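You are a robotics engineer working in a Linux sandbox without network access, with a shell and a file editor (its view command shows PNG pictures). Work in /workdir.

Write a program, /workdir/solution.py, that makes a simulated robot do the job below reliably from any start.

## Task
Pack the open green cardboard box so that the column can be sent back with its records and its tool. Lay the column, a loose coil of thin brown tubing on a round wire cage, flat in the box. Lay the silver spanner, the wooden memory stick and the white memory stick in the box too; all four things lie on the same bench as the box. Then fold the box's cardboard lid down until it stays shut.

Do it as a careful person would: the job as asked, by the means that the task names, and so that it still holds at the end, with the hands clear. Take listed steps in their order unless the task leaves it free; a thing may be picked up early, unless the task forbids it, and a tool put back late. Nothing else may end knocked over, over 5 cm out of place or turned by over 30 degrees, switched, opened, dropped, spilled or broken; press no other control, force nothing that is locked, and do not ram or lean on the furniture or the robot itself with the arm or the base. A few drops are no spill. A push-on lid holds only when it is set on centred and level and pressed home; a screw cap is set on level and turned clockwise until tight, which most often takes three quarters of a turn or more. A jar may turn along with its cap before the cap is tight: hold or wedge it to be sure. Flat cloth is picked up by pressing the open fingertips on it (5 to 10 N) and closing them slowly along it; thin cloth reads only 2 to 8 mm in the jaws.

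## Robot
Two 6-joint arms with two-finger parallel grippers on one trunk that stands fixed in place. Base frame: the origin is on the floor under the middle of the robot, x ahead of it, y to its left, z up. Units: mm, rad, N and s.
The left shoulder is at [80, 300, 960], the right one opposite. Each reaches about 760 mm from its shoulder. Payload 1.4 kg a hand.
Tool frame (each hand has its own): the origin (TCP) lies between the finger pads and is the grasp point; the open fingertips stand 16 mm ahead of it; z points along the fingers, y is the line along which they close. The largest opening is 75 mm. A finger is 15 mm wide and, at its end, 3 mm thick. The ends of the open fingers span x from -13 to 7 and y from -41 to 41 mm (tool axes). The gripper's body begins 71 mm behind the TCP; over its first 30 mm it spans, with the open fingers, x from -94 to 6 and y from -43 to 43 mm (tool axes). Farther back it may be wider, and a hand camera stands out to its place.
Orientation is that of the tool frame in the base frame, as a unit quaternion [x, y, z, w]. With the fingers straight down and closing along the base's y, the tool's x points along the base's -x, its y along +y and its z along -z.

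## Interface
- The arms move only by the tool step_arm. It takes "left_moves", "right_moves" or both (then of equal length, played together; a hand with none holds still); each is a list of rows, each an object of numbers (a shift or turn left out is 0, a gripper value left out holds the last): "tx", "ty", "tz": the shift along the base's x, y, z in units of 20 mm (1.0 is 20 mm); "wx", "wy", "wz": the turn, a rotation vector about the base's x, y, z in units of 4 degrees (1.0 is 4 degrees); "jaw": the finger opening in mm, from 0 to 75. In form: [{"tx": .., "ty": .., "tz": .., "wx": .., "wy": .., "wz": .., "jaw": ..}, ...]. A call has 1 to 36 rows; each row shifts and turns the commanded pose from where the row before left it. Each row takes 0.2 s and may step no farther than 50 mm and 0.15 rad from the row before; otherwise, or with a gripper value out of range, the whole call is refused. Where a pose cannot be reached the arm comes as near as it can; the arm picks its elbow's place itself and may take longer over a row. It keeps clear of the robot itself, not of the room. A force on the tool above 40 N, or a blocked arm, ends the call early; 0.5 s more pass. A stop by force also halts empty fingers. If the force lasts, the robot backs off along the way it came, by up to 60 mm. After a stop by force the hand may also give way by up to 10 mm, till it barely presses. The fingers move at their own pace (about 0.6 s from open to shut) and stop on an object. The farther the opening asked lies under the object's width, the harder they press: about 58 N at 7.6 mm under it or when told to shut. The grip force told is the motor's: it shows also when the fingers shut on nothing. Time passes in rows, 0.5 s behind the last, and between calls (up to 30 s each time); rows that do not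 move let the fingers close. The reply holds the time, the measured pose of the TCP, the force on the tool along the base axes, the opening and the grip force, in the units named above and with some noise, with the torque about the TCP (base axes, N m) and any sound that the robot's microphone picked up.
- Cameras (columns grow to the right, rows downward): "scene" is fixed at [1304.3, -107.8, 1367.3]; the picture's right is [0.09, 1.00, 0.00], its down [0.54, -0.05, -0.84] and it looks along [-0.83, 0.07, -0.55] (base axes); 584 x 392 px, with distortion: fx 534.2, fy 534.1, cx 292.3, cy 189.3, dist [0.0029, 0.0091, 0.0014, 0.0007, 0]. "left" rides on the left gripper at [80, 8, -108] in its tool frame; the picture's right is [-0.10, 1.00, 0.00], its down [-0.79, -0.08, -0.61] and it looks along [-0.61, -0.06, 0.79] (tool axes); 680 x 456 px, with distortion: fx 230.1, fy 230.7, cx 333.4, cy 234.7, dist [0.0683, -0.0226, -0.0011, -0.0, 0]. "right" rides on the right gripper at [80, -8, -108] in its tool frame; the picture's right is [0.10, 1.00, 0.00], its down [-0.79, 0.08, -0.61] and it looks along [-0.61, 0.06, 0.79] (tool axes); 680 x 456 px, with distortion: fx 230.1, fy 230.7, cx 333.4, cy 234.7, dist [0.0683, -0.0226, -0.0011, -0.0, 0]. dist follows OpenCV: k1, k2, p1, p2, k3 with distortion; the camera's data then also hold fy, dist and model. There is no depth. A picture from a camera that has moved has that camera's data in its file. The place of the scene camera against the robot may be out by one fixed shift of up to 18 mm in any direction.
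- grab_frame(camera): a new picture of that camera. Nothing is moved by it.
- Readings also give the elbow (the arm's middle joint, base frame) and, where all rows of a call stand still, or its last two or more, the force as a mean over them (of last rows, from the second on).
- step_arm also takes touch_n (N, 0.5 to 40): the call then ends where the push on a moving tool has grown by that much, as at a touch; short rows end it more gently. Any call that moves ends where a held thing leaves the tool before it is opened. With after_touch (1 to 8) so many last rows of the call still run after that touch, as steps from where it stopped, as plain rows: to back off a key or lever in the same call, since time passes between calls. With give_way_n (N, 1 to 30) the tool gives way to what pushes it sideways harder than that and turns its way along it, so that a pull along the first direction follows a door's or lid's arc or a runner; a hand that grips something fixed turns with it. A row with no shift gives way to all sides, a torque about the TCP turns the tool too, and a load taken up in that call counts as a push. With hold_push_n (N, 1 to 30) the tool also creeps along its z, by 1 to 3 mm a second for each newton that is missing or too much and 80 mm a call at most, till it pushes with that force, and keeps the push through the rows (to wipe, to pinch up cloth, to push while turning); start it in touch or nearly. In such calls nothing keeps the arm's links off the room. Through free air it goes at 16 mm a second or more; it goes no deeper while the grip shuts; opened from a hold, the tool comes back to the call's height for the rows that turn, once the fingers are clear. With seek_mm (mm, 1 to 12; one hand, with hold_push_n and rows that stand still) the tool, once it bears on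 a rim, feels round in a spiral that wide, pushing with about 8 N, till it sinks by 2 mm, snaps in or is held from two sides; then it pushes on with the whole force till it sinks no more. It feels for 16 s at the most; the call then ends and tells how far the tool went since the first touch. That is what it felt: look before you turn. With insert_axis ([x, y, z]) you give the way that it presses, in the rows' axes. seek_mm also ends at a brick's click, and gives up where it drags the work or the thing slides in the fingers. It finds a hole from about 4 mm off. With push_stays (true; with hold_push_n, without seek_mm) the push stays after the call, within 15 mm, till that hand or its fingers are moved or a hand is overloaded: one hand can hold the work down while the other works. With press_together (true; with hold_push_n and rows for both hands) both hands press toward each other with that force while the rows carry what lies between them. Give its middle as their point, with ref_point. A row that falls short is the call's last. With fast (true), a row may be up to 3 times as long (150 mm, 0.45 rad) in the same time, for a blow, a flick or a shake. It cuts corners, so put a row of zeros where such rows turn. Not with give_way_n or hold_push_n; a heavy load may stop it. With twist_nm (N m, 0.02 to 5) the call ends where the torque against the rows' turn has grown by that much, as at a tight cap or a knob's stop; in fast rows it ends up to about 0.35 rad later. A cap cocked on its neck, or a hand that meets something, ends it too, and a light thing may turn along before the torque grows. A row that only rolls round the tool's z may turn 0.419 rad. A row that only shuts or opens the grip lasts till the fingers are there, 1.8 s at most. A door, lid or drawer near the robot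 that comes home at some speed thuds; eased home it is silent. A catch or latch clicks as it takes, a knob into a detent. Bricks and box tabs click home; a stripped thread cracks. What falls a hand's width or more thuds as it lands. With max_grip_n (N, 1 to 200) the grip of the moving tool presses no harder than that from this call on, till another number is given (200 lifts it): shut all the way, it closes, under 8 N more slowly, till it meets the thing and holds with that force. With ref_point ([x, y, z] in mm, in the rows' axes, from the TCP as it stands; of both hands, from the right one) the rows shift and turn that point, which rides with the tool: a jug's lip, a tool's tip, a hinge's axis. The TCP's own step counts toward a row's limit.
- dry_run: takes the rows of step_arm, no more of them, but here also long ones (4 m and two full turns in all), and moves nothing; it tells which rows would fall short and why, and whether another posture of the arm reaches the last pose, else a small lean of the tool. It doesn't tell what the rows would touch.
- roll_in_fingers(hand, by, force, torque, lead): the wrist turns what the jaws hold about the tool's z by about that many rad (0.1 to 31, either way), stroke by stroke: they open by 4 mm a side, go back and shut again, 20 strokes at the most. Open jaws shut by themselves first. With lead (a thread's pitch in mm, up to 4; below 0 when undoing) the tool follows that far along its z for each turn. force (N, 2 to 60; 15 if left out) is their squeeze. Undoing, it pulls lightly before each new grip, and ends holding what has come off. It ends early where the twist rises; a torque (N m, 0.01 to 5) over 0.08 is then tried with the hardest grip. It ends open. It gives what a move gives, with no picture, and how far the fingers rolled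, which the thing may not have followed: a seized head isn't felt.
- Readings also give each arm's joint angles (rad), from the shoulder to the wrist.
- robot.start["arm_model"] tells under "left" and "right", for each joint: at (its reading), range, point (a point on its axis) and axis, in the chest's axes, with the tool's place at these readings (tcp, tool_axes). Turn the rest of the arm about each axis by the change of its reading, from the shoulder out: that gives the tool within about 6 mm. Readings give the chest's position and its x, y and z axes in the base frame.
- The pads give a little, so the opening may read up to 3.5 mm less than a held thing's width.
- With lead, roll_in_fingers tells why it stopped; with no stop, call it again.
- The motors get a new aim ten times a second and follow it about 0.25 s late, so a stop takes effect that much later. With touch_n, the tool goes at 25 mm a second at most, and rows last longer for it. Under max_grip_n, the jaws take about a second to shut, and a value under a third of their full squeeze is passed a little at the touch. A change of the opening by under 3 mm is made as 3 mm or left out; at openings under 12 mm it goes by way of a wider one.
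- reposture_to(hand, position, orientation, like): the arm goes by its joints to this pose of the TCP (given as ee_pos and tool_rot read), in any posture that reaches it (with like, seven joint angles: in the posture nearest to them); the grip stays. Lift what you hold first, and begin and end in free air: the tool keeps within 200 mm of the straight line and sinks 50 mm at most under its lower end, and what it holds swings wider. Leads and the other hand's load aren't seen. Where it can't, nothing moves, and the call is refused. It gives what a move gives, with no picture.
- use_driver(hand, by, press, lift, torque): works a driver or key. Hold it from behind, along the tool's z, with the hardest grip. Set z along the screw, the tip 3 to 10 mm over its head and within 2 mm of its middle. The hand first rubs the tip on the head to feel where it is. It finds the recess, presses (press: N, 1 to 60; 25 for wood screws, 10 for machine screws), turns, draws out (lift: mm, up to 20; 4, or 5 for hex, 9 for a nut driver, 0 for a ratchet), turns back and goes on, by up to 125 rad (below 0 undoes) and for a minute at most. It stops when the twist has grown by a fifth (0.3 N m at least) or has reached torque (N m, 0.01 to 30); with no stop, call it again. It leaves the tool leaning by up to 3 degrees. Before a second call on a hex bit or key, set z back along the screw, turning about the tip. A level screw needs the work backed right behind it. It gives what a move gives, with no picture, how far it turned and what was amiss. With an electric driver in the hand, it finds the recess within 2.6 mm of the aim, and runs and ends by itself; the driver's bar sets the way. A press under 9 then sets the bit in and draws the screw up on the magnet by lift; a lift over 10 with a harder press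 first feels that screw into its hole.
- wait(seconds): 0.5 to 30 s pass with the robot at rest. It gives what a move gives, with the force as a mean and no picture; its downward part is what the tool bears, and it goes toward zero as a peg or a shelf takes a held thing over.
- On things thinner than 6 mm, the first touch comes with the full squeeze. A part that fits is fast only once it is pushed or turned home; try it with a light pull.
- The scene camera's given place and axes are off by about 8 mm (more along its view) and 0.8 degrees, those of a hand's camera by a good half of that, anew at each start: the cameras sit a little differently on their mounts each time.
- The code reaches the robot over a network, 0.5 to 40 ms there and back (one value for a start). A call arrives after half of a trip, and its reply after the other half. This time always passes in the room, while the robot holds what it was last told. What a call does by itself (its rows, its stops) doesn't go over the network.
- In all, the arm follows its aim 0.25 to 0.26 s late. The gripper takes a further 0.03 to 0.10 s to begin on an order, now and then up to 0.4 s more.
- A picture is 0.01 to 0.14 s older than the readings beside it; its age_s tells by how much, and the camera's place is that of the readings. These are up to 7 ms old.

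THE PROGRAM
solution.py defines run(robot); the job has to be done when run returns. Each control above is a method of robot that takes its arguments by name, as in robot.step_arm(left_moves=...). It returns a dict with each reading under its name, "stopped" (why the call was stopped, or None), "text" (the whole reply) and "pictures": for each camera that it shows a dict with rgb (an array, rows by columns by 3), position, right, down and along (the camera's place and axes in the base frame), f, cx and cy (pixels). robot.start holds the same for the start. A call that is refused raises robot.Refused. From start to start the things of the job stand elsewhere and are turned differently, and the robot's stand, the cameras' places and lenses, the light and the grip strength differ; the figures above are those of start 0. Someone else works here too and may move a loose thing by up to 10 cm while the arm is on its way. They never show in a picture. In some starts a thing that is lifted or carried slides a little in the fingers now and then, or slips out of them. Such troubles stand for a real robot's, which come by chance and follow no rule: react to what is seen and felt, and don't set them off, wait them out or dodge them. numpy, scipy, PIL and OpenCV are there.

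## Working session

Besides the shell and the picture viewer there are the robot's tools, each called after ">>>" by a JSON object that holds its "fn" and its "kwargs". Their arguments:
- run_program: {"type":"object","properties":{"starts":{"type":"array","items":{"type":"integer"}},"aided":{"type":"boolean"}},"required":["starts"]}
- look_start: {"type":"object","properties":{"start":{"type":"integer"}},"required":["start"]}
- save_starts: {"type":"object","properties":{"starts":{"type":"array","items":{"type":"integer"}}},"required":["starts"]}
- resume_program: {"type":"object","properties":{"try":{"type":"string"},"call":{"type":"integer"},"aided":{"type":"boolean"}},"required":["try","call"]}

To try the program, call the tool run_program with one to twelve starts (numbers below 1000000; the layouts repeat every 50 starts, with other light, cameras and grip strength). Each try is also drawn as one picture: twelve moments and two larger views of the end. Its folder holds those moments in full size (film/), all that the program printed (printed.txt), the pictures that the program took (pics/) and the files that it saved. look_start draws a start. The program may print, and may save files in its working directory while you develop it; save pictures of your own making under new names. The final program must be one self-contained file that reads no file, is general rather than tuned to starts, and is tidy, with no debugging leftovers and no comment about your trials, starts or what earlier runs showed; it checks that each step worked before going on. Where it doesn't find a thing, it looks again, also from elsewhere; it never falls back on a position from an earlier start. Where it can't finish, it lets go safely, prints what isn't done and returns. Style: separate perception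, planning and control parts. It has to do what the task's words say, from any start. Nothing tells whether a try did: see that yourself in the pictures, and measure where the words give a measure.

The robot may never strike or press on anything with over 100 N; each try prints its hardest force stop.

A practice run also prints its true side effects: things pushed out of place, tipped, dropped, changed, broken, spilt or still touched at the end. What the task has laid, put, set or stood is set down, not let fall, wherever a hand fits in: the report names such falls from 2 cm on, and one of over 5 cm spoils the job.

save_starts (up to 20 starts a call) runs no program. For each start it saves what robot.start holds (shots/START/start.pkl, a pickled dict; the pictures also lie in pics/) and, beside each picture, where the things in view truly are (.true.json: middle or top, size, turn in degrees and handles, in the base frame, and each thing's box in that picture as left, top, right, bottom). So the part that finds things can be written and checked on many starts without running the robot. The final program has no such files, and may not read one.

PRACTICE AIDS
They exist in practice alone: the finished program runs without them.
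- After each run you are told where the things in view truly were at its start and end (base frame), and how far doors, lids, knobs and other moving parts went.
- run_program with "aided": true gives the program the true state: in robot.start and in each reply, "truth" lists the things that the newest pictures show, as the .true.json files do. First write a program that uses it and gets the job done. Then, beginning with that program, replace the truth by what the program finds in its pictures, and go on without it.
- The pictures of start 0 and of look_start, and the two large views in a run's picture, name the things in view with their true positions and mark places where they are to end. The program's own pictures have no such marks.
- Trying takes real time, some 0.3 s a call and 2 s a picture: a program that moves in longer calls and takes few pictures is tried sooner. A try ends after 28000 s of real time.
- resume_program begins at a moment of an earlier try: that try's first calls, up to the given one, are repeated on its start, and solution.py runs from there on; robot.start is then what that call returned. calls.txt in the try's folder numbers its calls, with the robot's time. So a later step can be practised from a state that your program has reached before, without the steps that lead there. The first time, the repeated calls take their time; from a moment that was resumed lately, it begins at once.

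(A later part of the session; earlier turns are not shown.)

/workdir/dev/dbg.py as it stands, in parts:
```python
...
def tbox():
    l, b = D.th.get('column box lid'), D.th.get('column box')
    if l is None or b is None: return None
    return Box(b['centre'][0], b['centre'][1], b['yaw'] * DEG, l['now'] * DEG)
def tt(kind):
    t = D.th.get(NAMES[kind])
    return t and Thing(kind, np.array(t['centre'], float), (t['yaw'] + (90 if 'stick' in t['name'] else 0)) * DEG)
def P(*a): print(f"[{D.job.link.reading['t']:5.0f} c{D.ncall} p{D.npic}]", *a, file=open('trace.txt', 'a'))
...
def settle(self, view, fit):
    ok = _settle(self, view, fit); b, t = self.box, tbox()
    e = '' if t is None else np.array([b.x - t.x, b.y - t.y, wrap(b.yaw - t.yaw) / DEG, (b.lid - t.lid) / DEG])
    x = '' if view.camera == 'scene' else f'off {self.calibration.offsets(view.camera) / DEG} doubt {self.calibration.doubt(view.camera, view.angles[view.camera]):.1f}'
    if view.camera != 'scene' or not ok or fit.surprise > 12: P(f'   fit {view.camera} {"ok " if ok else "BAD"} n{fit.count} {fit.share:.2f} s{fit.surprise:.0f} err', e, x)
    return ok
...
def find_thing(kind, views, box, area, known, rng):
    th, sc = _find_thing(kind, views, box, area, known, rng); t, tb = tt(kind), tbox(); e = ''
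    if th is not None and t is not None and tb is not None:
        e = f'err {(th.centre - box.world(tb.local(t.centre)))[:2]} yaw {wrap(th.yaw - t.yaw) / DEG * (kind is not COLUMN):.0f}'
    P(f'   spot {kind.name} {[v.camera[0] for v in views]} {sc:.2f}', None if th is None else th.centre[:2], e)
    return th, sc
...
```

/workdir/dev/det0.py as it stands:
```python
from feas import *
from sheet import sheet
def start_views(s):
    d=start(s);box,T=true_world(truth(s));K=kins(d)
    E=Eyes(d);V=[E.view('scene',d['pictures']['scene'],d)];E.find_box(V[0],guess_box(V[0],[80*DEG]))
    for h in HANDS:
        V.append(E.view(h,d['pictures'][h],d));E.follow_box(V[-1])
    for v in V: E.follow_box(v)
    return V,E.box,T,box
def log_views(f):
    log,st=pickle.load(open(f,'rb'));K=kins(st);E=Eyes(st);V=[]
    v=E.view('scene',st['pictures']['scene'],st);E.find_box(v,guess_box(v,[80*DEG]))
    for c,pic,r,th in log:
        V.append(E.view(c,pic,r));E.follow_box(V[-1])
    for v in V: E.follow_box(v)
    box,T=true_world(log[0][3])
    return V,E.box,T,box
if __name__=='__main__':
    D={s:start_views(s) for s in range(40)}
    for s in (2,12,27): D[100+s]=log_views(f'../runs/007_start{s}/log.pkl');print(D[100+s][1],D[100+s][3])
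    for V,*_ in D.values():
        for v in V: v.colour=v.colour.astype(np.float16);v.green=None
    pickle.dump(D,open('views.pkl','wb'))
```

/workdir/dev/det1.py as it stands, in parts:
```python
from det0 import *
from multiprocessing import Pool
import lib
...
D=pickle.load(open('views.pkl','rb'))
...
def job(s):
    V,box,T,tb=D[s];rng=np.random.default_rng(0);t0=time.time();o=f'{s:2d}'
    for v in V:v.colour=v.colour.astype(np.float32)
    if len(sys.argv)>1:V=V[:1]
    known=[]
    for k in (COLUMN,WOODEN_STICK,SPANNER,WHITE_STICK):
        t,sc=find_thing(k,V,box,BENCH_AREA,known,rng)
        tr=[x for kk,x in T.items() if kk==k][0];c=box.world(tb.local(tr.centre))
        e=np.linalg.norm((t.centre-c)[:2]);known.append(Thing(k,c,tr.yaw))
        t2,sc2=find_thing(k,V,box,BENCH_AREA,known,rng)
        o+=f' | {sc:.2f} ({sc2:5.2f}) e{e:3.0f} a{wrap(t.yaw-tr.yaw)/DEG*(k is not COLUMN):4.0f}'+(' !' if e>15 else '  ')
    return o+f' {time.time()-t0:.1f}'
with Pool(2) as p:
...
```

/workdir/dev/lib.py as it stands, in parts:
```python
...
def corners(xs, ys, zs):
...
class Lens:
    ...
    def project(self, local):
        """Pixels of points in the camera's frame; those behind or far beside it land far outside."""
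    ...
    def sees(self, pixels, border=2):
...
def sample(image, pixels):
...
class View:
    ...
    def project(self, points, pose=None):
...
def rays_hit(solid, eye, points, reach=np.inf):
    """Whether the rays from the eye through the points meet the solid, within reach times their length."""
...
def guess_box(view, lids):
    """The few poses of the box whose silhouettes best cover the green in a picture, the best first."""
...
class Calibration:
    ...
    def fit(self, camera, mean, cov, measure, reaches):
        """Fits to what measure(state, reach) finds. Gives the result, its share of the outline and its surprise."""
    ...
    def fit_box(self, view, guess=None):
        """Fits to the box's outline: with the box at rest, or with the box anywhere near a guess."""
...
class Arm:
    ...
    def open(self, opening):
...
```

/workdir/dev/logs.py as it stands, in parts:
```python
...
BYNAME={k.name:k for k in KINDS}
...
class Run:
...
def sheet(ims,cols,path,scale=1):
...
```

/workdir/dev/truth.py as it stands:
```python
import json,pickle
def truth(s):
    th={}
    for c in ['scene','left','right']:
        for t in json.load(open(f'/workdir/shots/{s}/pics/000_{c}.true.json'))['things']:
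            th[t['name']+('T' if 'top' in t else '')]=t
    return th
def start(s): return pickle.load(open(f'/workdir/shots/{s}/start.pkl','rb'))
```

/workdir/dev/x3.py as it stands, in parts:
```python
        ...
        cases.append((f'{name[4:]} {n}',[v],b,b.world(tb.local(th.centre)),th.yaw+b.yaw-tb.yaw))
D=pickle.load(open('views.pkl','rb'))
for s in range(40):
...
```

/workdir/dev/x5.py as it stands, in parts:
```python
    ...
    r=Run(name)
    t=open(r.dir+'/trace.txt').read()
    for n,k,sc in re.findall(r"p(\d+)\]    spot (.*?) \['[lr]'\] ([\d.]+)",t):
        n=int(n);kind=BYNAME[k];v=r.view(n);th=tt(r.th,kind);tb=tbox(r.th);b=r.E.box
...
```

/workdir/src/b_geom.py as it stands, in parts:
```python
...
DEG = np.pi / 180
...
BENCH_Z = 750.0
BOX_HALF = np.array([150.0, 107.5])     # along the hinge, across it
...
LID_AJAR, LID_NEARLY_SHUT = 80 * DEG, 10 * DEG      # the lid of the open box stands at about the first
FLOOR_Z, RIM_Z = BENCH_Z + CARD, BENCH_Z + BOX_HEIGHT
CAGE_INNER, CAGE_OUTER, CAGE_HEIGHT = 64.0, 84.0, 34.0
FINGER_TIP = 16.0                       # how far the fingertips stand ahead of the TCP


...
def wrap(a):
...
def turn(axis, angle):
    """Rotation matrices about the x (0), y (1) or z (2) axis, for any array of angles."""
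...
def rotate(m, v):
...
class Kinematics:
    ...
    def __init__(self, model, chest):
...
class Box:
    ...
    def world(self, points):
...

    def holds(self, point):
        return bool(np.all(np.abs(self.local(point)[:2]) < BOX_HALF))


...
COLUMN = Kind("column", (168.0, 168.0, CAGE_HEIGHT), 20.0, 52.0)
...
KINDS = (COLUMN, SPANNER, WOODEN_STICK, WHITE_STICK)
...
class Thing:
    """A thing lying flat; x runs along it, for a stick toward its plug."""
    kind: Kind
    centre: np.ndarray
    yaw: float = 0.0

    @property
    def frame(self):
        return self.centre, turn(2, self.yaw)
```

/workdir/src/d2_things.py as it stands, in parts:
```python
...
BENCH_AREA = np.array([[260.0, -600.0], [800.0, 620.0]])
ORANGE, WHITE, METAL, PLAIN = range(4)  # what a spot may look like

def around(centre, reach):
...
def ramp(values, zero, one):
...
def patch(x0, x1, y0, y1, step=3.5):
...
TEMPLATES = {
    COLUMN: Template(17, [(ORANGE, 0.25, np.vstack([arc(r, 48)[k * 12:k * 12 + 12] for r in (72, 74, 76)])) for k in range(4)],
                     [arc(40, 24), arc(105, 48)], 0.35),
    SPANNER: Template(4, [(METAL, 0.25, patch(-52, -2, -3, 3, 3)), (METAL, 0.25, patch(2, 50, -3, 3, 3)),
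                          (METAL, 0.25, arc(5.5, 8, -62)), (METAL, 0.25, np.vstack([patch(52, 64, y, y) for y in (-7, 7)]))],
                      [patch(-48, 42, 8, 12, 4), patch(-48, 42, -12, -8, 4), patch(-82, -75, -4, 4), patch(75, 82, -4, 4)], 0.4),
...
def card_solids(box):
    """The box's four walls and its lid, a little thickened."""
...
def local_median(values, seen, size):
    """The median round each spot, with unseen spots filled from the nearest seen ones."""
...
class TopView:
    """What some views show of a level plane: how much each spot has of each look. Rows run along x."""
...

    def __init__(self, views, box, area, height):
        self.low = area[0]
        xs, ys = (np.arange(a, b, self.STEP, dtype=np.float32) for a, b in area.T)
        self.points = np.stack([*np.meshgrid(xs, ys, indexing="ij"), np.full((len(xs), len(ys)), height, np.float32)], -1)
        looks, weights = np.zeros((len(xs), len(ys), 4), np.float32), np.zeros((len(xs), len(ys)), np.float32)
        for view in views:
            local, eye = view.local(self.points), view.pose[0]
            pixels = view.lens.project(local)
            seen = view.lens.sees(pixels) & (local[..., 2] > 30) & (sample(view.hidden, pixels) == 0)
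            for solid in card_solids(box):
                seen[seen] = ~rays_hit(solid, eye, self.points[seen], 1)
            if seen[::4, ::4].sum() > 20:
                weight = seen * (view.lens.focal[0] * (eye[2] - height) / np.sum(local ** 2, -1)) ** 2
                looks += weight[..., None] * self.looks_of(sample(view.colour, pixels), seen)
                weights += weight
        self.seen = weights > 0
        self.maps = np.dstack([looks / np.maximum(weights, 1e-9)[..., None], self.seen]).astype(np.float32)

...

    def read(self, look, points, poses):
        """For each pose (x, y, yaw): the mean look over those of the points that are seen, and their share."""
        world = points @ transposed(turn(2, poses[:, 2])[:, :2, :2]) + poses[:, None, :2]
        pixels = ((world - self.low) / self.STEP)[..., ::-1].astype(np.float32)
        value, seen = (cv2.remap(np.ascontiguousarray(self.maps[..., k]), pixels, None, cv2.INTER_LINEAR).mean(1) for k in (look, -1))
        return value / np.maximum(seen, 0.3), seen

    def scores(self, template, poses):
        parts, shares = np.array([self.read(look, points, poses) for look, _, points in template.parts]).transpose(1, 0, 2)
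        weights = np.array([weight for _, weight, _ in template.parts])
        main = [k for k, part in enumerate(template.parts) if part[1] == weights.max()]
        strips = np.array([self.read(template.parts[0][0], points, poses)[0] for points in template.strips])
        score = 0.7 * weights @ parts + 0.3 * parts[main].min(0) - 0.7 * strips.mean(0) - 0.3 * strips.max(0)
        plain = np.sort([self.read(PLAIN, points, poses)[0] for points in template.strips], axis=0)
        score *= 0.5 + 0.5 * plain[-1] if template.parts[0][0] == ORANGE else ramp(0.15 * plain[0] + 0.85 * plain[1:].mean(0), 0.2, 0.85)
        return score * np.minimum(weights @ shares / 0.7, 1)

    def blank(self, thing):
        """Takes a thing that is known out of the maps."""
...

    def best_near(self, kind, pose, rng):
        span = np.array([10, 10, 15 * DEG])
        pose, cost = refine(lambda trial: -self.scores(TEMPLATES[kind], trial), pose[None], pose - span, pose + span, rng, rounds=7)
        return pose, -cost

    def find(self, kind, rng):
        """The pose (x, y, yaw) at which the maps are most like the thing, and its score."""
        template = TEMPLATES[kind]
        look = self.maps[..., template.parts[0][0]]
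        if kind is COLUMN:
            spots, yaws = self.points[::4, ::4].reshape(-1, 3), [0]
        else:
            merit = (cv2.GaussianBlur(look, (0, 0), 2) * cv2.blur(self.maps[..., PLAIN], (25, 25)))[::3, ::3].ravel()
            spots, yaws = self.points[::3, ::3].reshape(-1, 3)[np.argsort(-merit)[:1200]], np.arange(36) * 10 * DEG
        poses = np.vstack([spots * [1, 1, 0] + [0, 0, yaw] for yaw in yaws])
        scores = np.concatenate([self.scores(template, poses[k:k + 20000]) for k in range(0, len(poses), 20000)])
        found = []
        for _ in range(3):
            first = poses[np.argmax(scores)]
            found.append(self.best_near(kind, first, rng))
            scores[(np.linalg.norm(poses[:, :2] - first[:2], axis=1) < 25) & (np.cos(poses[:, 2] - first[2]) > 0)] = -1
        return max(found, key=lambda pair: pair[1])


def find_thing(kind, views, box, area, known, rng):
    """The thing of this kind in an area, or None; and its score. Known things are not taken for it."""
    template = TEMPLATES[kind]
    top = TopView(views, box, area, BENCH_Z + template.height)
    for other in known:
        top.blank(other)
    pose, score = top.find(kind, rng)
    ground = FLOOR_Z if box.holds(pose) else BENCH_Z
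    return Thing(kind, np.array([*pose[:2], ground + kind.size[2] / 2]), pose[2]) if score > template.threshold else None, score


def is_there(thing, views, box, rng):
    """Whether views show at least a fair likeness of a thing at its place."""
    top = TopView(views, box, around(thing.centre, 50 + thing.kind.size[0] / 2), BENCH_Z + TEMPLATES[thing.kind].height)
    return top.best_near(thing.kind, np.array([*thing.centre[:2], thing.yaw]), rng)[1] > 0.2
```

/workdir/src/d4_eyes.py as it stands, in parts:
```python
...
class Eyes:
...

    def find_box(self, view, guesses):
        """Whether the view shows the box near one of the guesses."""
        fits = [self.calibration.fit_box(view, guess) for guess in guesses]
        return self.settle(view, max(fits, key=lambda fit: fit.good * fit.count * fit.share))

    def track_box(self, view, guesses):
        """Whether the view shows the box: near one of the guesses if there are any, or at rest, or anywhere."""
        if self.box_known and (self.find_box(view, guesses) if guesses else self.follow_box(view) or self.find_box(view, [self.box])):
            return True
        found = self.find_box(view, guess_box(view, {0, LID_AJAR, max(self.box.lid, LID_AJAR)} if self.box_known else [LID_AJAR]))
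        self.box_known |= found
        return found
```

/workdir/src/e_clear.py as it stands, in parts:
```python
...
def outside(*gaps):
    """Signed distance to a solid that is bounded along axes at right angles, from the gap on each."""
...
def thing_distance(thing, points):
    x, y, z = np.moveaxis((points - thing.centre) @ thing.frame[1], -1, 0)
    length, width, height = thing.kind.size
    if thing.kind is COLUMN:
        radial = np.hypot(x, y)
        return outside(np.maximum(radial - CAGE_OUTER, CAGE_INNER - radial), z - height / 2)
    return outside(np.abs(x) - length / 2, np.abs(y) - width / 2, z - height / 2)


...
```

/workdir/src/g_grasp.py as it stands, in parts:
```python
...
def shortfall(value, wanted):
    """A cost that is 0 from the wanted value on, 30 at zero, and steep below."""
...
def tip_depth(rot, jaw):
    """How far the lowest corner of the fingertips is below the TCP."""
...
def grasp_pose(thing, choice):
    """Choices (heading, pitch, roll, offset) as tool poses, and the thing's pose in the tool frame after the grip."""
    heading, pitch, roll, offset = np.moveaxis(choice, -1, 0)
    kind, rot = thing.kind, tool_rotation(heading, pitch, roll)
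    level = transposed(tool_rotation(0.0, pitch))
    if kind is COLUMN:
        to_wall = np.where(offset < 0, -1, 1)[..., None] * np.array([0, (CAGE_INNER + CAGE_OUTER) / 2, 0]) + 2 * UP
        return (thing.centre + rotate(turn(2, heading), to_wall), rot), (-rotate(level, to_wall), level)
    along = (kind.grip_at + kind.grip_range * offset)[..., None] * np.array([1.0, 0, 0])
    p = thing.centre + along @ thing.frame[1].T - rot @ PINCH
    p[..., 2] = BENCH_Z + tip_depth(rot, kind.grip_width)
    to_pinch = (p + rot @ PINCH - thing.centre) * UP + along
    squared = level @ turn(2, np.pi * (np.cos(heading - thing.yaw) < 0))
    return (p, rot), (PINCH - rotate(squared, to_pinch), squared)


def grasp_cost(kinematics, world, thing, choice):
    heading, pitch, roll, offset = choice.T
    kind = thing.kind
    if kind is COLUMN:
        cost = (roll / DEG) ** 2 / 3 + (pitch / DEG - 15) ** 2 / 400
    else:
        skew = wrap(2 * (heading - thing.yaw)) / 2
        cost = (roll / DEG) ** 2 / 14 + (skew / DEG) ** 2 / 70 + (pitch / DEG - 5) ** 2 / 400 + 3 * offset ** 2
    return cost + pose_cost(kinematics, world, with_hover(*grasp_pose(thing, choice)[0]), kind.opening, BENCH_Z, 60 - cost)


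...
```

View /workdir/view/s.png

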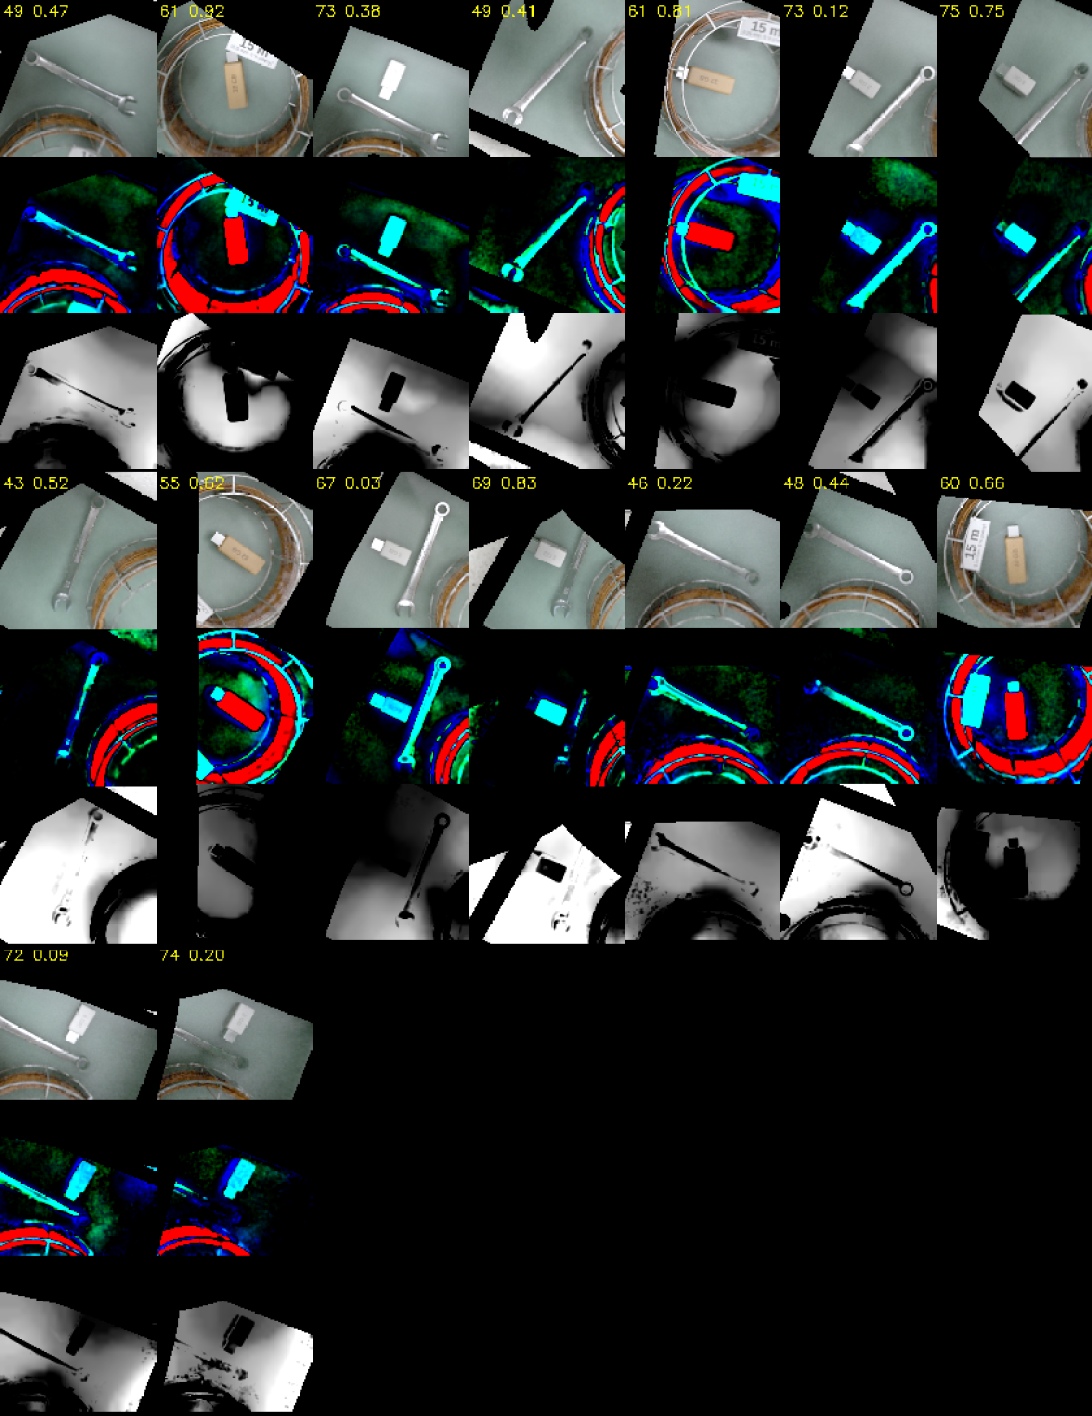

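```bash
cd /workdir; python - <<'E'
def sub(p,a,b):
    s=open(p).read(); assert s.count(a)==1,(p,a,s.count(a)); open(p,'w').write(s.replace(a,b))
g='src/b_geom.py'
sub(g,"""    def holds(self, point):
        return bool(np.all(np.abs(self.local(point)[:2]) < BOX_HALF))
""","""    def holds(self, points):
        return np.all(np.abs(self.local(points)[..., :2]) < BOX_HALF, -1)
""")
sub(g,"""CAGE_INNER, CAGE_OUTER, CAGE_HEIGHT = 64.0, 84.0, 34.0
""","""CAGE_INNER, CAGE_OUTER, CAGE_HEIGHT = 64.0, 84.0, 34.0
TAG_INNER, TAG_HALF = 45.0, 25.0        # the column's stiff tag stands inward from the top of the cage
""")
sub(g,'''x runs along it, for a stick toward its plug."""''','''x runs along it: toward a stick's plug, toward the column's tag."""''')
sub(g,'''        return self.centre, turn(2, self.yaw)
''','''        return self.centre, turn(2, self.yaw)

    @property
    def ground(self):
        return self.centre[2] - self.kind.size[2] / 2
''')
e='src/e_clear.py'
sub(e,"""        return outside(np.maximum(radial - CAGE_OUTER, CAGE_INNER - radial), z - height / 2)
""","""        tag = outside(np.maximum(x - CAGE_INNER, TAG_INNER - x), np.abs(y) - TAG_HALF)
        return outside(np.minimum(np.maximum(radial - CAGE_OUTER, CAGE_INNER - radial), tag), z - height / 2)
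""")
t='src/d2_things.py'
sub(t,"ORANGE, WHITE, METAL, PLAIN = range(4)  # what a spot may look like","ORANGE, WHITE, METAL, LABEL, PLAIN = range(5)       # what a spot may look like")
s=open(t).read()
a=s.index('    def __init__(self, views, box, area, height):');b=s.index('    def read(self')
s=s[:a]+'''    def __init__(self, views, box, area, height, known=()):
        self.low, self.box, self.height = area[0], box, height
        xs, ys = (np.arange(a, b, self.STEP, dtype=np.float32) for a, b in area.T)
        self.points = np.stack([*np.meshgrid(xs, ys, indexing="ij"), np.full((len(xs), len(ys)), height, np.float32)], -1)
        self.in_box = box.holds(self.points)
        looks, weights = np.zeros((len(xs), len(ys), 5), np.float32), np.zeros((len(xs), len(ys)), np.float32)
        for view in views:
            local, eye = view.local(self.points), view.pose[0]
            pixels = view.lens.project(local)
            seen = view.lens.sees(pixels) & (local[..., 2] > 30) & (sample(view.hidden, pixels) == 0)
            for solid in card_solids(box):
                seen[seen] = ~rays_hit(solid, eye, self.points[seen], 1)
            for thing in known:
                near = seen & (np.abs(self.points - thing.centre).max(-1) < thing.kind.size[0])
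                seen[near] = ~self.covered(thing, eye, self.points[near])
            if seen[::4, ::4].sum() > 20:
                weight = seen * (view.lens.focal[0] * (eye[2] - height) / np.sum(local ** 2, -1)) ** 2
                looks += weight[..., None] * self.looks_of(sample(view.colour, pixels), seen)
                weights += weight
        self.maps = np.dstack([looks / np.maximum(weights, 1e-9)[..., None], weights > 0]).astype(np.float32)

    def covered(self, thing, eye, points):
        """Whether the eye sees a thing in the direction of points."""
        shares = (thing.ground + np.array([0, 0.5, 1]) * thing.kind.size[2] - self.height) / (eye[2] - self.height)
        return thing_distance(thing, points + shares[:, None, None] * (eye - points)).min(0) < 4

    def looks_of(self, colour, seen):
        red, green, blue = np.moveaxis(cv2.GaussianBlur(colour, (0, 0), 0.7), -1, 0)
        light, tint = np.log(0.3 * red + 0.6 * green + 0.1 * blue + 0.03), (blue - 0.75 * green - 0.25 * red) / (green + 0.05)
        verdure = (green - 0.7 * red - 0.3 * blue) / (green + 0.03)
        ground_light, ground_tint, ground_verdure = (local_median(values, seen, int(66 / self.STEP)) for values in (light, tint, verdure))
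        lighter, bluer = light - ground_light, tint - ground_tint
        not_card = ramp(verdure / np.maximum(ground_verdure, 0.04), 0.75, 0.45)
        orange = ramp((red - blue) / (red + blue + 0.05), 0.06, 0.22) * (red > 1.1 * green)
        grey = ramp(tint, 0.16, 0.1) * ramp(tint, -0.12, -0.06) * ramp(np.abs(red - green) / (green + 0.05), 0.2, 0.1)
        white = np.clip(bluer / 0.045 + np.clip(lighter / 0.2, -1.2, 0.8), 0, 1) * ramp(light, -1.5, -1.0)
        metal = np.clip(np.maximum(np.abs(lighter) / 0.25, bluer / 0.05) - 0.15, 0, 1)
        white = grey * np.where(self.in_box, not_card * ramp(lighter, 0.1, 0.4), white)
        metal = grey * np.where(self.in_box, not_card, metal)
        on_bench = ramp(ground_light, -0.9, -0.6) * ramp(ground_tint, 0.035, 0.02)
        plain = ramp(np.abs(bluer), 0.05, 0.02) * ramp(np.abs(lighter + 0.1), 0.6, 0.25) * on_bench
        return np.dstack([orange, white, metal, white * metal, plain])

'''+s[b:]
a=s.index('        plain = np.sort(');b=s.index('    def best_near(')
s=s[:a]+'''        plain = np.sort([self.read(PLAIN, points, poses)[0] for points in template.strips], axis=0)
        alone = 0.5 + 0.5 * plain[-1] if template.parts[0][0] == ORANGE else ramp(0.15 * plain[0] + 0.85 * plain[1:].mean(0), 0.2, 0.85)
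        return score * np.where(self.box.holds(poses), 1, alone) * np.minimum(weights @ shares / 0.7, 1)

'''+s[b:]
s=s.replace('''            merit = (cv2.GaussianBlur(look, (0, 0), 2) * cv2.blur(self.maps[..., PLAIN], (25, 25)))[::3, ::3].ravel()
''','''            plain = np.where(self.in_box, 1, cv2.blur(self.maps[..., PLAIN], (25, 25)))
            merit = (cv2.GaussianBlur(look, (0, 0), 2) * plain)[::3, ::3].ravel()
''')
a=s.index('def find_thing(');b=s.index('def is_there(')
s=s[:a]+'''def tag_direction(views, box, centre):
    """The direction from the column's centre to its tag."""
    top = TopView(views, box, around(centre, CAGE_OUTER), centre[2] + CAGE_HEIGHT / 2)
    poses = centre * [1, 1, 0] + corners([0], [0], np.arange(120) * 3 * DEG)
    tag, beside = (top.read(LABEL, patch(x0, x1, 2 - TAG_HALF, TAG_HALF - 2), poses)[0]
                   for x0, x1 in ((TAG_INNER + 3, CAGE_INNER - 3), (TAG_INNER - 11, TAG_INNER - 5)))
    return poses[np.argmax(tag - 0.5 * beside), 2]


def find_thing(kind, views, box, area, known, rng):
    """The thing of this kind in an area, or None; and its score. Known things are not taken for it."""
    template = TEMPLATES[kind]
    pose, score = TopView(views, box, area, BENCH_Z + template.height, known).find(kind, rng)
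    if score < template.threshold:
        return None, score
    centre = np.array([*pose[:2], (FLOOR_Z if box.holds(pose) else BENCH_Z) + kind.size[2] / 2])
    return Thing(kind, centre, tag_direction(views, box, centre) if kind is COLUMN else pose[2]), score


'''+s[b:]
open(t,'w').write(s)
y='src/d4_eyes.py';s=open(y).read()
a=s.index('    def find_box(')
s=s[:a]+'''    def track_box(self, view, guesses):
        """Whether the view shows the box: near one of the guesses if there are any, or at rest, or anywhere."""
        box, fits = self.box, []
        if self.box_known:
            fits = [self.calibration.fit_box(view, guess) for guess in guesses or [None]]
            if not any(fit.good and fit.share > 0.8 for fit in fits):
                fits += [self.calibration.fit_box(view, replace(box, lid=lid)) for lid in {0, box.lid, LID_AJAR}]
        if not any(fit.good and fit.share > 0.65 for fit in fits):
            lids = {0, LID_AJAR, max(box.lid, LID_AJAR)} if self.box_known else [LID_AJAR]
            fits += [self.calibration.fit_box(view, guess) for guess in guess_box(view, lids)]
        merits = [fit.good * fit.count * fit.share for fit in fits]
        merits[0] *= 1.15               # what was expected is preferred
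        found = self.settle(view, fits[np.argmax(merits)])
        self.box_known |= found
        return found


'''
open(y,'w').write(s)
G='src/g_grasp.py'
sub(G,"""        return (thing.centre + rotate(turn(2, heading), to_wall), rot), (-rotate(level, to_wall), level)
""","""        hold = -rotate(level, to_wall), level @ turn(2, thing.yaw - heading)
        return (thing.centre + rotate(turn(2, heading), to_wall), rot), hold
""")
sub(G,"p[..., 2] = BENCH_Z + tip_depth(rot, kind.grip_width)","p[..., 2] = thing.ground + tip_depth(rot, kind.grip_width)")
sub(G,"""        cost = (roll / DEG) ** 2 / 3 + (pitch / DEG - 15) ** 2 / 400
""","""        from_tag = np.abs(wrap(heading + np.where(offset < 0, -1, 1) * np.pi / 2 - thing.yaw))
        cost = (roll / DEG) ** 2 / 3 + (pitch / DEG - 15) ** 2 / 400 + shortfall(from_tag - 45 * DEG, 25 * DEG)
""")
sub(G,"(pitch / DEG - 5) ** 2 / 400 + 3 * offset ** 2","(pitch / DEG - 5) ** 2 / 250 + 6 * offset ** 2")
sub(G,"kind.opening, BENCH_Z, 60 - cost)","kind.opening, thing.ground, 60 - cost)")
sub('dev/dbg.py',"(t['yaw'] + (90 if 'stick' in t['name'] else 0))","(t['yaw'] + (0 if 'spanner' in t['name'] else 90))")
sub('dev/dbg.py'," / DEG * (kind is not COLUMN):.0f}"," / DEG:.0f}")
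sub('dev/logs.py',"(t['yaw'] + (90 if 'stick' in t['name'] else 0))","(t['yaw'] + (0 if 'spanner' in t['name'] else 90))")
E
dev/build.sh dev/dbg.py; cd dev; cat feas.py | head -30; cat feas6.py
cat > redo.py <<'E'
# re-run single-view detections of logged runs
from logs import *
import re,lib
np.set_printoptions(precision=0,suppress=True,linewidth=200)
for k in KINDS: lib.TEMPLATES[k]=replace(TEMPLATES[k],threshold=-9)
for name in sys.argv[1:]:
    r=Run(name);t=open(r.dir+'/trace.txt').read();o=name+': '
    for n,k,sc in re.findall(r"p(\d+)\]    spot (.*?) \['[lr]'\] ([\d.]+)",t):
        n=int(n);kind=BYNAME[k];v=r.view(n);th=tt(r.th,kind);tb=tbox(r.th);b=r.E.box
        c=b.world(tb.local(th.centre));known=[x for kk,x in r.things.items() if kk is not kind]
        f,s=find_thing(kind,[v],b,around(c,40+kind.size[0]/2),known,np.random.default_rng(0))
        s2=find_thing(kind,[v],b,around(c,200),known+[Thing(kind,c,th.yaw)],np.random.default_rng(0))[1]
        o+=f"{k[:4]}{'B' if tb.holds(th.centre) else ''} {n} {sc}>{s:.2f}({s2:.2f}) e{np.linalg.norm((f.centre-c)[:2]):.0f} a{wrap(f.yaw-th.yaw)/DEG:.0f} | "
    print(o)
E
OMP_NUM_THREADS=1 python redo.py 012_start0 012_start13 012_start3 012_start4
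```

```text
from lib import *
from truth import *
import time,sys
NAMES={COLUMN:'capillary column',SPANNER:'10 mm spanner',WOODEN_STICK:'wooden memory stick',WHITE_STICK:'white memory stick'}
def true_world(th):
    l=th['column box lid']; 
    b=th.get('column box')
    if b is None:
        yaw=np.arctan2(-l['axis'][1],-l['axis'][0]); c=np.array(l['pivot'][:2])-107.5*np.array([-np.sin(yaw),np.cos(yaw)])
    else: yaw=b['yaw']*DEG;c=b['centre']
    box=Box(c[0],c[1],yaw,l['now']*DEG)
    T={k:Thing(k,np.array(th[n]['centre'],float),(th[n]['yaw']+(90 if 'stick' in n else 0))*DEG) for k,n in NAMES.items() if n in th}
    return box,T
def kins(d): return {h:Kinematics(d['arm_model'][h],np.array(d['chest position'])) for h in HANDS}
def cem(cost,lo,hi,rng,n=1500,it=10,n0=20000):
    X=rng.uniform(lo,hi,(n0,len(lo)));c=cost(X)
    for i in range(it):
        k=np.argsort(c)[:60];X,c=X[k],c[k]
        Y=np.clip(X[rng.integers(len(X),size=n)]+rng.normal(size=(n,len(lo)))*(hi-lo)*0.12*0.75**i*(rng.random((n,len(lo)))<.6),lo,hi)
        X=np.vstack([X,Y]);c=np.r_[c,cost(Y)]
    k=np.argmin(c);return X[k],c[k]
def col_eval(kin,box,col,X,detail=False):
    # pick: heading, side, pitch ; place: bx,by,heading,dp,dr
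    side=np.sign(X[:,1]+1e-9)
    R=tool_rotation(X[:,0],X[:,2]); yv=R[:,:,1]
    p=col.centre+side[:,None]*74*yv+[0,0,2]
    inv=transposed(R); oc=rotate(inv,col.centre-p); oR=inv
    Ro=turn(2,X[:,5])@turn(0,X[:,7])@turn(1,X[:,6])@turn(2,-X[:,0])
    c=box.world(np.c_[X[:,3],X[:,4],0*X[:,3]]); c[:,2]=FLOOR_Z+17+84*np.sqrt(1-Ro[:,2,2]**2)
    R2=Ro@R; p2=c-rotate(R2,oc)
from feas import *
from multiprocessing import Pool
np.set_printoptions(precision=1,suppress=True,linewidth=200)
def job(s):
    d=start(s);box,T=true_world(truth(s));K=kins(d);rng=np.random.default_rng(0);t=time.time();home=box
    out=f'{s:2d} {box.x:.0f},{box.y:4.0f},{box.yaw/DEG:4.0f}: '
    w=World(box,list(T.values()))
    for k in KINDS:
        th=[x for x in w.things if x.kind is k][0]
        slots=column_slots(K,w,rng) if k is COLUMN else {None:0}
        st=plan_stage(K,w,th,slots,rng);b=st.box
        out+=' | '
        if b.lid!=w.box.lid: out+='W '
        if b.yaw!=w.box.yaw or b.x!=w.box.x: out+=f'[{b.x-home.x:.0f},{b.y-home.y:.0f},{(b.yaw-home.yaw)/DEG:.0f}] '
        w=moved_world(w,b);w.things=[x for x in w.things if x.kind is not k]
        tr=plan_transfer(K[st.hand],w,th,rng,st.slot)
        hold=grasp_pose(th,tr.grasp)[1];_,(c,R),settle=lay_pose(w.box,k,hold,tr.lay)
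        w.things.append(Thing(k,c-settle*UP,tr.lay[2]))
        out+=f'{st.hand[0]} {tr.grasp_cost:.0f}+{tr.lay_cost:.0f}'
    if b.x!=home.x or b.yaw!=home.yaw:
        out+=f' back {min(plan_slide(K[h],w,replace(home,lid=b.lid),rng)[1] for h in HANDS):.0f}'
    return out+f'  {time.time()-t:.0f}s'
with Pool(2) as p:
    for o in p.imap(job,[int(a) for a in sys.argv[1:]] or range(40)): print(o,flush=True)
012_start0: colu 17 0.88>0.88(0.00) e3 a-1 | coluB 24 0.76>0.89(0.00) e3 a-1 | span 29 0.82>0.82(0.31) e3 a0 | span 36 0.80>0.81(0.41) e2 a-0 | span 40 0.25>0.21(0.24) e74 a-100 | span 42 0.57>0.58(0.27) e7 a-174 | spanB 49 0.47>0.75(0.15) e6 a-178 | wood 54 0.97>0.95(0.00) e3 a0 | woodB 61 0.92>1.00(0.29) e2 a1 | whit 66 0.77>0.78(0.23) e3 a-3 | whitB 73 0.38>1.00(0.30) e2 a-1 | 
012_start13: colu 25 0.88>0.88(0.00) e2 a0 | coluB 32 0.65>0.68(0.00) e0 a0 | span 40 0.00>0.00(0.00) e156 a172 | span 42 0.80>0.81(0.20) e4 a3 | spanB 49 0.41>0.69(0.16) e1 a-1 | wood 54 0.97>0.96(0.00) e2 a-1 | woodB 61 0.81>0.93(0.00) e15 a-180 | whit 66 0.81>0.80(0.30) e3 a1 | whitB 73 0.12>0.99(0.03) e4 a1 | whitB 75 0.75>0.91(0.18) e2 a0 | 
012_start3: colu 17 0.78>0.78(0.00) e3 a1 | colu 24 0.73>0.73(0.00) e1 a0 | coluB 31 0.67>0.71(0.00) e2 a-1 | span 36 0.81>0.81(0.19) e4 a-1 | spanB 43 0.52>0.59(0.15) e6 a179 | wood 48 0.99>0.98(0.01) e2 a0 | woodB 55 0.62>1.00(0.04) e4 a1 | whit 60 0.72>0.72(0.19) e4 a5 | whitB 67 0.03>0.97(0.41) e1 a0 | whitB 69 0.83>1.00(0.10) e11 a1 | 
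012_start4: colu 20 0.84>0.84(0.00) e5 a-1 | coluB 27 0.72>0.77(0.00) e4 a-3 | span 32 0.86>0.85(0.18) e4 a-1 | span 39 0.87>0.87(0.21) e4 a-1 | spanB 46 0.22>0.77(0.28) e9 a0 | spanB 48 0.44>0.83(0.23) e8 a178 | wood 53 0.98>0.98(0.07) e4 a1 | woodB 60 0.66>1.00(0.00) e5 a1 | whit 65 0.74>0.70(0.23) e3 a-2 | whitB 72 0.09>0.99(0.31) e3 a-1 | whitB 74 0.20>0.98(0.31) e5 a-2 | 
```

```bash
cd /workdir/dev; sed -i "s/(90 if 'stick' in n else 0)/(0 if 'spanner' in n else 90)/" feas.py; sed -i 's/DEG\*(k is not COLUMN):4.0f/DEG-90*(k is COLUMN):4.0f/' det1.py; OMP_NUM_THREADS=1 python det1.py; cat feas6.out | sort -n | cut -c1-150
```

```text
 0 | 0.69 ( 0.09) e  6 a  -1   | 0.77 ( 0.06) e  2 a  -1   | 0.74 ( 0.46) e  3 a   2   | 0.76 ( 0.39) e  2 a  -1   7.9
 1 | 0.54 ( 0.08) e  4 a  -1   | 0.81 ( 0.07) e 13 a-178   | 0.72 ( 0.43) e  4 a   0   | 0.80 ( 0.44) e  7 a  -1   7.7
 2 | 0.81 ( 0.09) e  3 a   0   | 0.64 ( 0.28) e  2 a   0   | 0.80 ( 0.41) e  1 a  -1   | 0.62 ( 0.54) e  1 a  -4   7.4
 3 | 0.67 ( 0.15) e  4 a   1   | 0.56 ( 0.24) e  6 a  -1   | 0.64 ( 0.38) e  2 a  -4   | 0.81 ( 0.49) e  1 a   1   7.6
 4 | 0.52 ( 0.11) e  5 a   2   | 0.73 ( 0.13) e 15 a 179 ! | 0.72 ( 0.49) e  2 a  -1   | 0.76 ( 0.49) e  4 a   7   7.9
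 5 | 0.70 ( 0.09) e  2 a   0   | 0.85 ( 0.09) e  3 a   1   | 0.79 ( 0.46) e  1 a   1   | 0.77 ( 0.45) e  4 a  -2   7.9
 6 | 0.64 ( 0.10) e  1 a   0   | 0.68 ( 0.09) e 17 a 178 ! | 0.82 ( 0.46) e  5 a   0   | 0.79 ( 0.54) e  2 a   0   8.0
 7 | 0.73 ( 0.06) e  4 a  -3   | 0.60 ( 0.07) e  2 a   5   | 0.70 ( 0.58) e  4 a   1   | 0.73 ( 0.41) e  2 a   1   8.0
 8 | 0.79 ( 0.09) e  6 a   6   | 0.75 ( 0.04) e  1 a   0   | 0.81 ( 0.52) e  3 a  -2   | 0.74 ( 0.41) e  3 a  -5   7.4
 9 | 0.81 ( 0.15) e  3 a   1   | 0.71 ( 0.22) e  4 a  -7   | 0.75 ( 0.53) e  3 a   2   | 0.89 ( 0.60) e  3 a   1   8.3
10 | 0.75 ( 0.09) e  3 a  -3   | 0.77 ( 0.20) e  3 a  -1   | 0.84 ( 0.47) e  7 a  -0   | 0.71 ( 0.47) e  3 a  -2   8.2
11 | 0.79 ( 0.09) e  2 a   1   | 0.88 ( 0.06) e  2 a  -0   | 0.86 ( 0.32) e  1 a   0   | 0.60 ( 0.28) e  1 a  -1   8.0
12 | 0.72 ( 0.09) e  2 a  -3   | 0.92 ( 0.23) e  2 a   0   | 0.80 ( 0.24) e  1 a  -1   | 0.79 ( 0.51) e  2 a  -1   7.7
13 | 0.62 ( 0.11) e  3 a   0   | 0.84 ( 0.06) e  4 a  -1   | 0.84 ( 0.40) e  3 a  -0   | 0.77 ( 0.35) e  2 a  -4   7.5
14 | 0.47 ( 0.09) e  3 a   0   | 0.84 ( 0.10) e  3 a  -0   | 0.75 ( 0.39) e  3 a  -1   | 0.66 ( 0.39) e  2 a  -2   8.0
15 | 0.67 ( 0.08) e  4 a   4   | 0.84 ( 0.24) e  1 a   0   | 0.79 ( 0.41) e  3 a   1   | 0.77 ( 0.51) e  1 a   2   8.1
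16 | 0.64 ( 0.12) e  4 a  -3   | 0.64 ( 0.62) e  4 a   8   | 0.86 ( 0.40) e  1 a  -2   | 0.61 ( 0.43) e 13 a 180   8.0
17 | 0.58 ( 0.10) e  7 a   3   | 0.83 ( 0.24) e  3 a   0   | 0.69 ( 0.34) e  6 a 179   | 0.78 ( 0.48) e 11 a-178   7.5
18 | 0.73 ( 0.09) e  5 a   3   | 0.66 ( 0.23) e 11 a 174   | 0.76 ( 0.39) e  3 a  -0   | 0.72 ( 0.48) e  3 a   1   7.8
19 | 0.80 ( 0.17) e  8 a  -2   | 0.66 ( 0.08) e  7 a  -8   | 0.72 ( 0.40) e  5 a   2   | 0.56 ( 0.35) e  7 a -10   7.7
20 | 0.61 ( 0.09) e 11 a   7   | 0.82 ( 0.07) e 16 a-179 ! | 0.79 ( 0.49) e  2 a  -1   | 0.82 ( 0.50) e  1 a  -0   7.9
21 | 0.71 ( 0.10) e  7 a   2   | 0.85 ( 0.05) e  2 a  -0   | 0.72 ( 0.39) e  1 a   0   | 0.74 ( 0.32) e  2 a  -4   8.2
22 | 0.30 ( 0.09) e  3 a  -1   | 0.55 ( 0.07) e  6 a  -1   | 0.57 ( 0.49) e  1 a   2   | 0.68 ( 0.43) e  1 a  -6   7.5
23 | 0.76 ( 0.09) e  3 a   5   | 0.78 ( 0.27) e  3 a   0   | 0.70 ( 0.39) e  1 a   1   | 0.73 ( 0.48) e  2 a   1   7.9
24 | 0.68 ( 0.12) e  7 a   1   | 0.66 ( 0.06) e  1 a  -3   | 0.79 ( 0.34) e  2 a   2   | 0.77 ( 0.36) e  2 a   4   8.2
25 | 0.81 ( 0.10) e  3 a   3   | 0.84 ( 0.07) e 15 a-180 ! | 0.81 ( 0.46) e  3 a   1   | 0.83 ( 0.52) e  1 a   3   8.2
26 | 0.76 ( 0.11) e  3 a   3   | 0.86 ( 0.29) e  2 a  -1   | 0.78 ( 0.26) e  2 a  -0   | 0.79 ( 0.52) e  1 a   0   7.9
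27 | 0.65 ( 0.08) e  4 a   4   | 0.86 ( 0.07) e  3 a   1   | 0.87 ( 0.47) e  4 a 179   | 0.82 ( 0.47) e  0 a  -0   7.9
28 | 0.79 ( 0.09) e  2 a   0   | 0.89 ( 0.24) e 10 a  -1   | 0.66 ( 0.48) e  5 a-176   | 0.70 ( 0.57) e  9 a   0   7.9
29 | 0.69 ( 0.09) e  5 a  -1   | 0.71 ( 0.12) e  1 a  -3   | 0.85 ( 0.46) e  4 a   1   | 0.78 ( 0.46) e  4 a  -2   8.4
30 | 0.58 ( 0.09) e  5 a  -2   | 0.86 ( 0.11) e  3 a   0   | 0.76 ( 0.35) e  3 a   1   | 0.78 ( 0.45) e  2 a   0   8.2
31 | 0.81 ( 0.08) e  3 a  -2   | 0.66 ( 0.27) e  3 a   5   | 0.84 ( 0.42) e  2 a  -0   | 0.67 ( 0.52) e  2 a   1   8.2
32 | 0.74 ( 0.08) e  4 a   2   | 0.90 ( 0.14) e  2 a  -1   | 0.79 ( 0.34) e  3 a   1   | 0.63 ( 0.37) e  3 a  10   8.0
33 | 0.67 ( 0.13) e  1 a   4   | 0.82 ( 0.07) e 13 a-179   | 0.69 ( 0.39) e  2 a  -3   | 0.71 ( 0.50) e  3 a  -2   7.7
34 | 0.71 ( 0.09) e  5 a   0   | 0.96 ( 0.33) e  1 a  -1   | 0.79 ( 0.27) e  2 a  -1   | 0.88 ( 0.43) e  1 a  -3   7.7
35 | 0.79 ( 0.09) e  0 a   3   | 0.86 ( 0.07) e 14 a-179   | 0.73 ( 0.38) e  1 a  -2   | 0.68 ( 0.38) e  0 a   1   7.9
36 | 0.70 ( 0.08) e  5 a   7   | 0.75 ( 0.08) e  3 a  -4   | 0.82 ( 0.49) e  4 a  -0   | 0.80 ( 0.46) e  1 a   1   8.0
37 | 0.84 ( 0.09) e  3 a  -2   | 0.81 ( 0.07) e  2 a   2   | 0.72 ( 0.42) e  3 a   0   | 0.86 ( 0.47) e  1 a  -2   8.2
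38 | 0.61 ( 0.08) e  5 a   4   | 0.86 ( 0.17) e  2 a  -1   | 0.71 ( 0.41) e  3 a  -1   | 0.70 ( 0.45) e  4 a   1   8.2
39 | 0.69 ( 0.09) e  6 a   2   | 0.92 ( 0.07) e  3 a  -1   | 0.75 ( 0.58) e  2 a  -2   | 0.76 ( 0.43) e  3 a   1   8.3
 0 600, -25, -22:  | l 2+4 | r 2+3 | r 2+2 | r 0+2  11s
 1 659,  25,  85:  | l 1+66 | W [-70,40,-35] r 14+4 | r 1+8 | r 1+2 back 4  32s
 2 576,   3,  90:  | W [-10,20,20] l 0+8 | [-90,30,-15] r 2+6 | r 0+1 | r 0+2 back 3  48s
 3 508,  13,-120:  | l 0+4 | r 1+4 | r 4+2 | r 2+2  7s
 4 536,  37,  34:  | [-40,0,-55] l 1+3 | r 3+2 | r 1+3 | r 0+1 back 0  37s
 5 572,  24, 155:  | l 1+2 | [-90,-10,35] r 3+4 | W r 1+2 | r 0+1 back 0  37s
 6 507,   1,  74:  | W [0,0,20] l 0+8 | [-20,20,-15] r 1+3 | r 1+2 | r 0+1 back 0  38s
 7 550,  -2,  89:  | W [-60,0,0] l 1+9 | r 14+19 | r 16+4 | r 1+5 back 0  63s
 8 634, 111,  -2:  | l 1+9 | [-60,0,0] r 3+5 | l 3+3 | r 0+9 back 0  26s
 9 555, -19, -16:  | W l 1+1 | r 1+2 | r 2+2 | r 0+0  9s
10 522, -20,  87:  | W [-20,20,55] l 0+5 | [-40,20,110] r 1+7 | r 0+2 | r 1+1 back 56  52s
11 578,  -4, -99:  | l 0+5 | r 1+2 | r 2+2 | r 0+2  14s
12 557,  28,   3:  | W l 1+1 | r 1+2 | r 3+3 | r 1+5  18s
13 613,  43,  82:  | W [-20,0,20] l 1+11 | [-110,0,-15] r 1+5 | r 2+2 | r 0+1 back 2  50s
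14 572, -31,  81:  | W [0,0,20] l 0+9 | [-90,10,-15] r 3+3 | r 1+2 | r 0+1 back 0  61s
15 596,  44, 173:  | l 1+4 | [-50,-60,35] r 1+2 | r 1+2 | r 2+1 back 0  39s
16 591,-100,-134:  | [-100,60,-55] l 1+1 | W r 4+3 | r 1+2 | r 0+1 back 0  27s
17 538,  69,  88:  | W [-50,0,35] l 0+2 | [-50,0,-20] r 1+1 | r 1+2 | r 0+1 back 0  58s
18 579, 100, 176:  | l 1+1 | [-90,0,35] r 1+2 | r 2+3 | r 0+4 back 0  42s
19 559, -25, 102:  | W l 0+8 | [-70,0,-35] r 1+2 | r 1+2 | r 0+1 back 13  53s
20 546, -14, 101:  | W l 0+8 | [-60,20,-35] r 0+2 | r 1+2 | r 0+1 back 8  44s
21 666,  -7,-173:  | [-90,30,-20] l 1+2 | [-140,0,15] r 1+2 | r 5+2 | r 3+2 back 0  34s
22 530, 100, -90:  | l 0+2 | r 14+4 | r 8+18 | r 0+1  10s
23 599,  33,-169:  | l 0+8 | W r 1+7 | r 4+3 | r 0+10  24s
24 630, 159,  96:  | W [-110,-20,55] l 1+1 | [-140,-20,0] r 4+21 | r 3+8 | r 2+11 back 2  49s
25 548, -47, -84:  | l 0+6 | r 2+3 | r 6+2 | r 0+1  7s
26 472, -81, -29:  | l 0+6 | r 2+2 | r 0+2 | r 1+3  7s
27 536,  55, -86:  | l 0+3 | r 1+2 | r 1+3 | r 1+3  6s
28 502, 135,   6:  | l 0+8 | r 1+3 | r 2+3 | r 0+8  17s
29 515, -10, -36:  | l 1+2 | r 2+2 | r 2+3 | r 0+1  7s
30 529, -10, -74:  | l 0+2 | r 2+3 | l 1+2 | r 1+7  8s
31 607,  -2, 110:  | W l 0+8 | [-90,0,-35] r 1+4 | r 1+3 | r 1+5 back 9  50s
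32 588,  25,  20:  | [-50,60,-35] l 1+3 | r 1+4 | l 1+2 | r 1+3 back 0  33s
33 619,  76,-124:  | l 0+7 | r 7+10 | [-60,10,0] r 5+2 | r 2+8 back 0  30s
34 500, -29,  30:  | W [-20,0,-35] l 1+1 | r 1+2 | r 0+2 | r 0+2 back 0  26s
35 568,  -3,   2:  | W l 1+2 | r 1+2 | r 2+2 | r 1+10  18s
36 616,  44,  87:  | W [-40,0,20] l 0+8 | [-130,0,-15] r 3+8 | r 2+2 | r 0+1 back 2  60s
37 564,  62,-169:  | l 0+1 | W r 1+6 | r 6+2 | r 1+3  21s
38 511,  22,  24:  | [-30,0,-55] l 1+2 | r 2+2 | r 0+3 | r 0+1 back 0  28s
39 504, -53,  13:  | r 2+2 | r 1+2 | r 0+2 | r 0+3  9s
```

```bash
cd /workdir/dev; cat truth.py; python - <<'E'
from truth import *
import collections,numpy as np
A=collections.defaultdict(list)
for s in range(40):
    for n,t in truth(s).items():
        c=t.get('centre') or t.get('top')
        if c: A[n].append((*c,*(t.get('size') or [0,0,0])))
for n,v in A.items():
    v=np.array(v);print(n,len(v),v.min(0).round(),v.max(0).round()[:3])
E
```

```text
import json,pickle
def truth(s):
    th={}
    for c in ['scene','left','right']:
        for t in json.load(open(f'/workdir/shots/{s}/pics/000_{c}.true.json'))['things']:
            th[t['name']+('T' if 'top' in t else '')]=t
    return th
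def start(s): return pickle.load(open(f'/workdir/shots/{s}/start.pkl','rb'))
capillary column 40 [422. 250. 767. 168. 168.  34.] [704. 452. 767.]
column boxT 40 [ 472. -100.  753.  290.  200.] [666. 159. 753.]
wooden memory stick 40 [ 335. -413.  755.   21.   64.   10.] [647. -89. 755.]
white memory stick 40 [ 329. -455.  754.   19.   45.    8.] [ 629. -194.  754.]
10 mm spanner 40 [ 467. -439.  753.  141.   23.    7.] [695. -91. 753.]
column box lid 40 [ 422. -162.  955.    0.    0.    0.] [693. 223. 955.]
column box 36 [ 472. -100.  799.  300.  215.   98.] [666. 100. 799.]
headspace cap 28 [ 755. -414.  821.   21.   22.   11.] [ 813. -160.  821.]
headspace vial 29 [ 755. -414.  787.   22.   22.   74.] [ 813. -160.  787.]
vial cap 25 [ 754. -200.  782.   12.   12.    7.] [804. -93. 782.]
sample vial 7 [ 754. -200.  768.   12.   12.   31.] [804. -93. 768.]
lab beaker 8 [ 765. -450.  797.   75.   71.   95.] [ 815. -350.  797.]
microfibre cloth 1 [ 513. -712.  753.    0.    0.    0.] [ 513. -712.  753.]
```

```bash
cd /workdir/dev; cat > x6.py <<'E'
from logs import *
D=pickle.load(open('views.pkl','rb'));ims=[]
g=np.stack(np.meshgrid(np.arange(1000,200,-4.),np.arange(750,-750,-4.),indexing='ij'),-1);P=np.dstack([g,0*g[...,0]+750])
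for s in (1,21,24,8,33,13,36,7,22,3,16,10):
    V,box,T,tb=D[s];v=V[0];px=v.project(P)
    im=(sample(v.colour.astype(np.float32),px)*200).clip(0,255).astype(np.uint8)*v.lens.sees(px)[...,None]
    for x in (730,780): im[(1000-x)//4,::3]=(255,0,0)
    im[::3,750//4]=(0,0,255)
    cv2.putText(im,str(s),(2,14),0,.5,(255,255,0));ims.append(im)
sheet(ims,3,'/workdir/view/s.png',1)
E
OMP_NUM_THREADS=1 python x6.py
```

```text
(no output)
```

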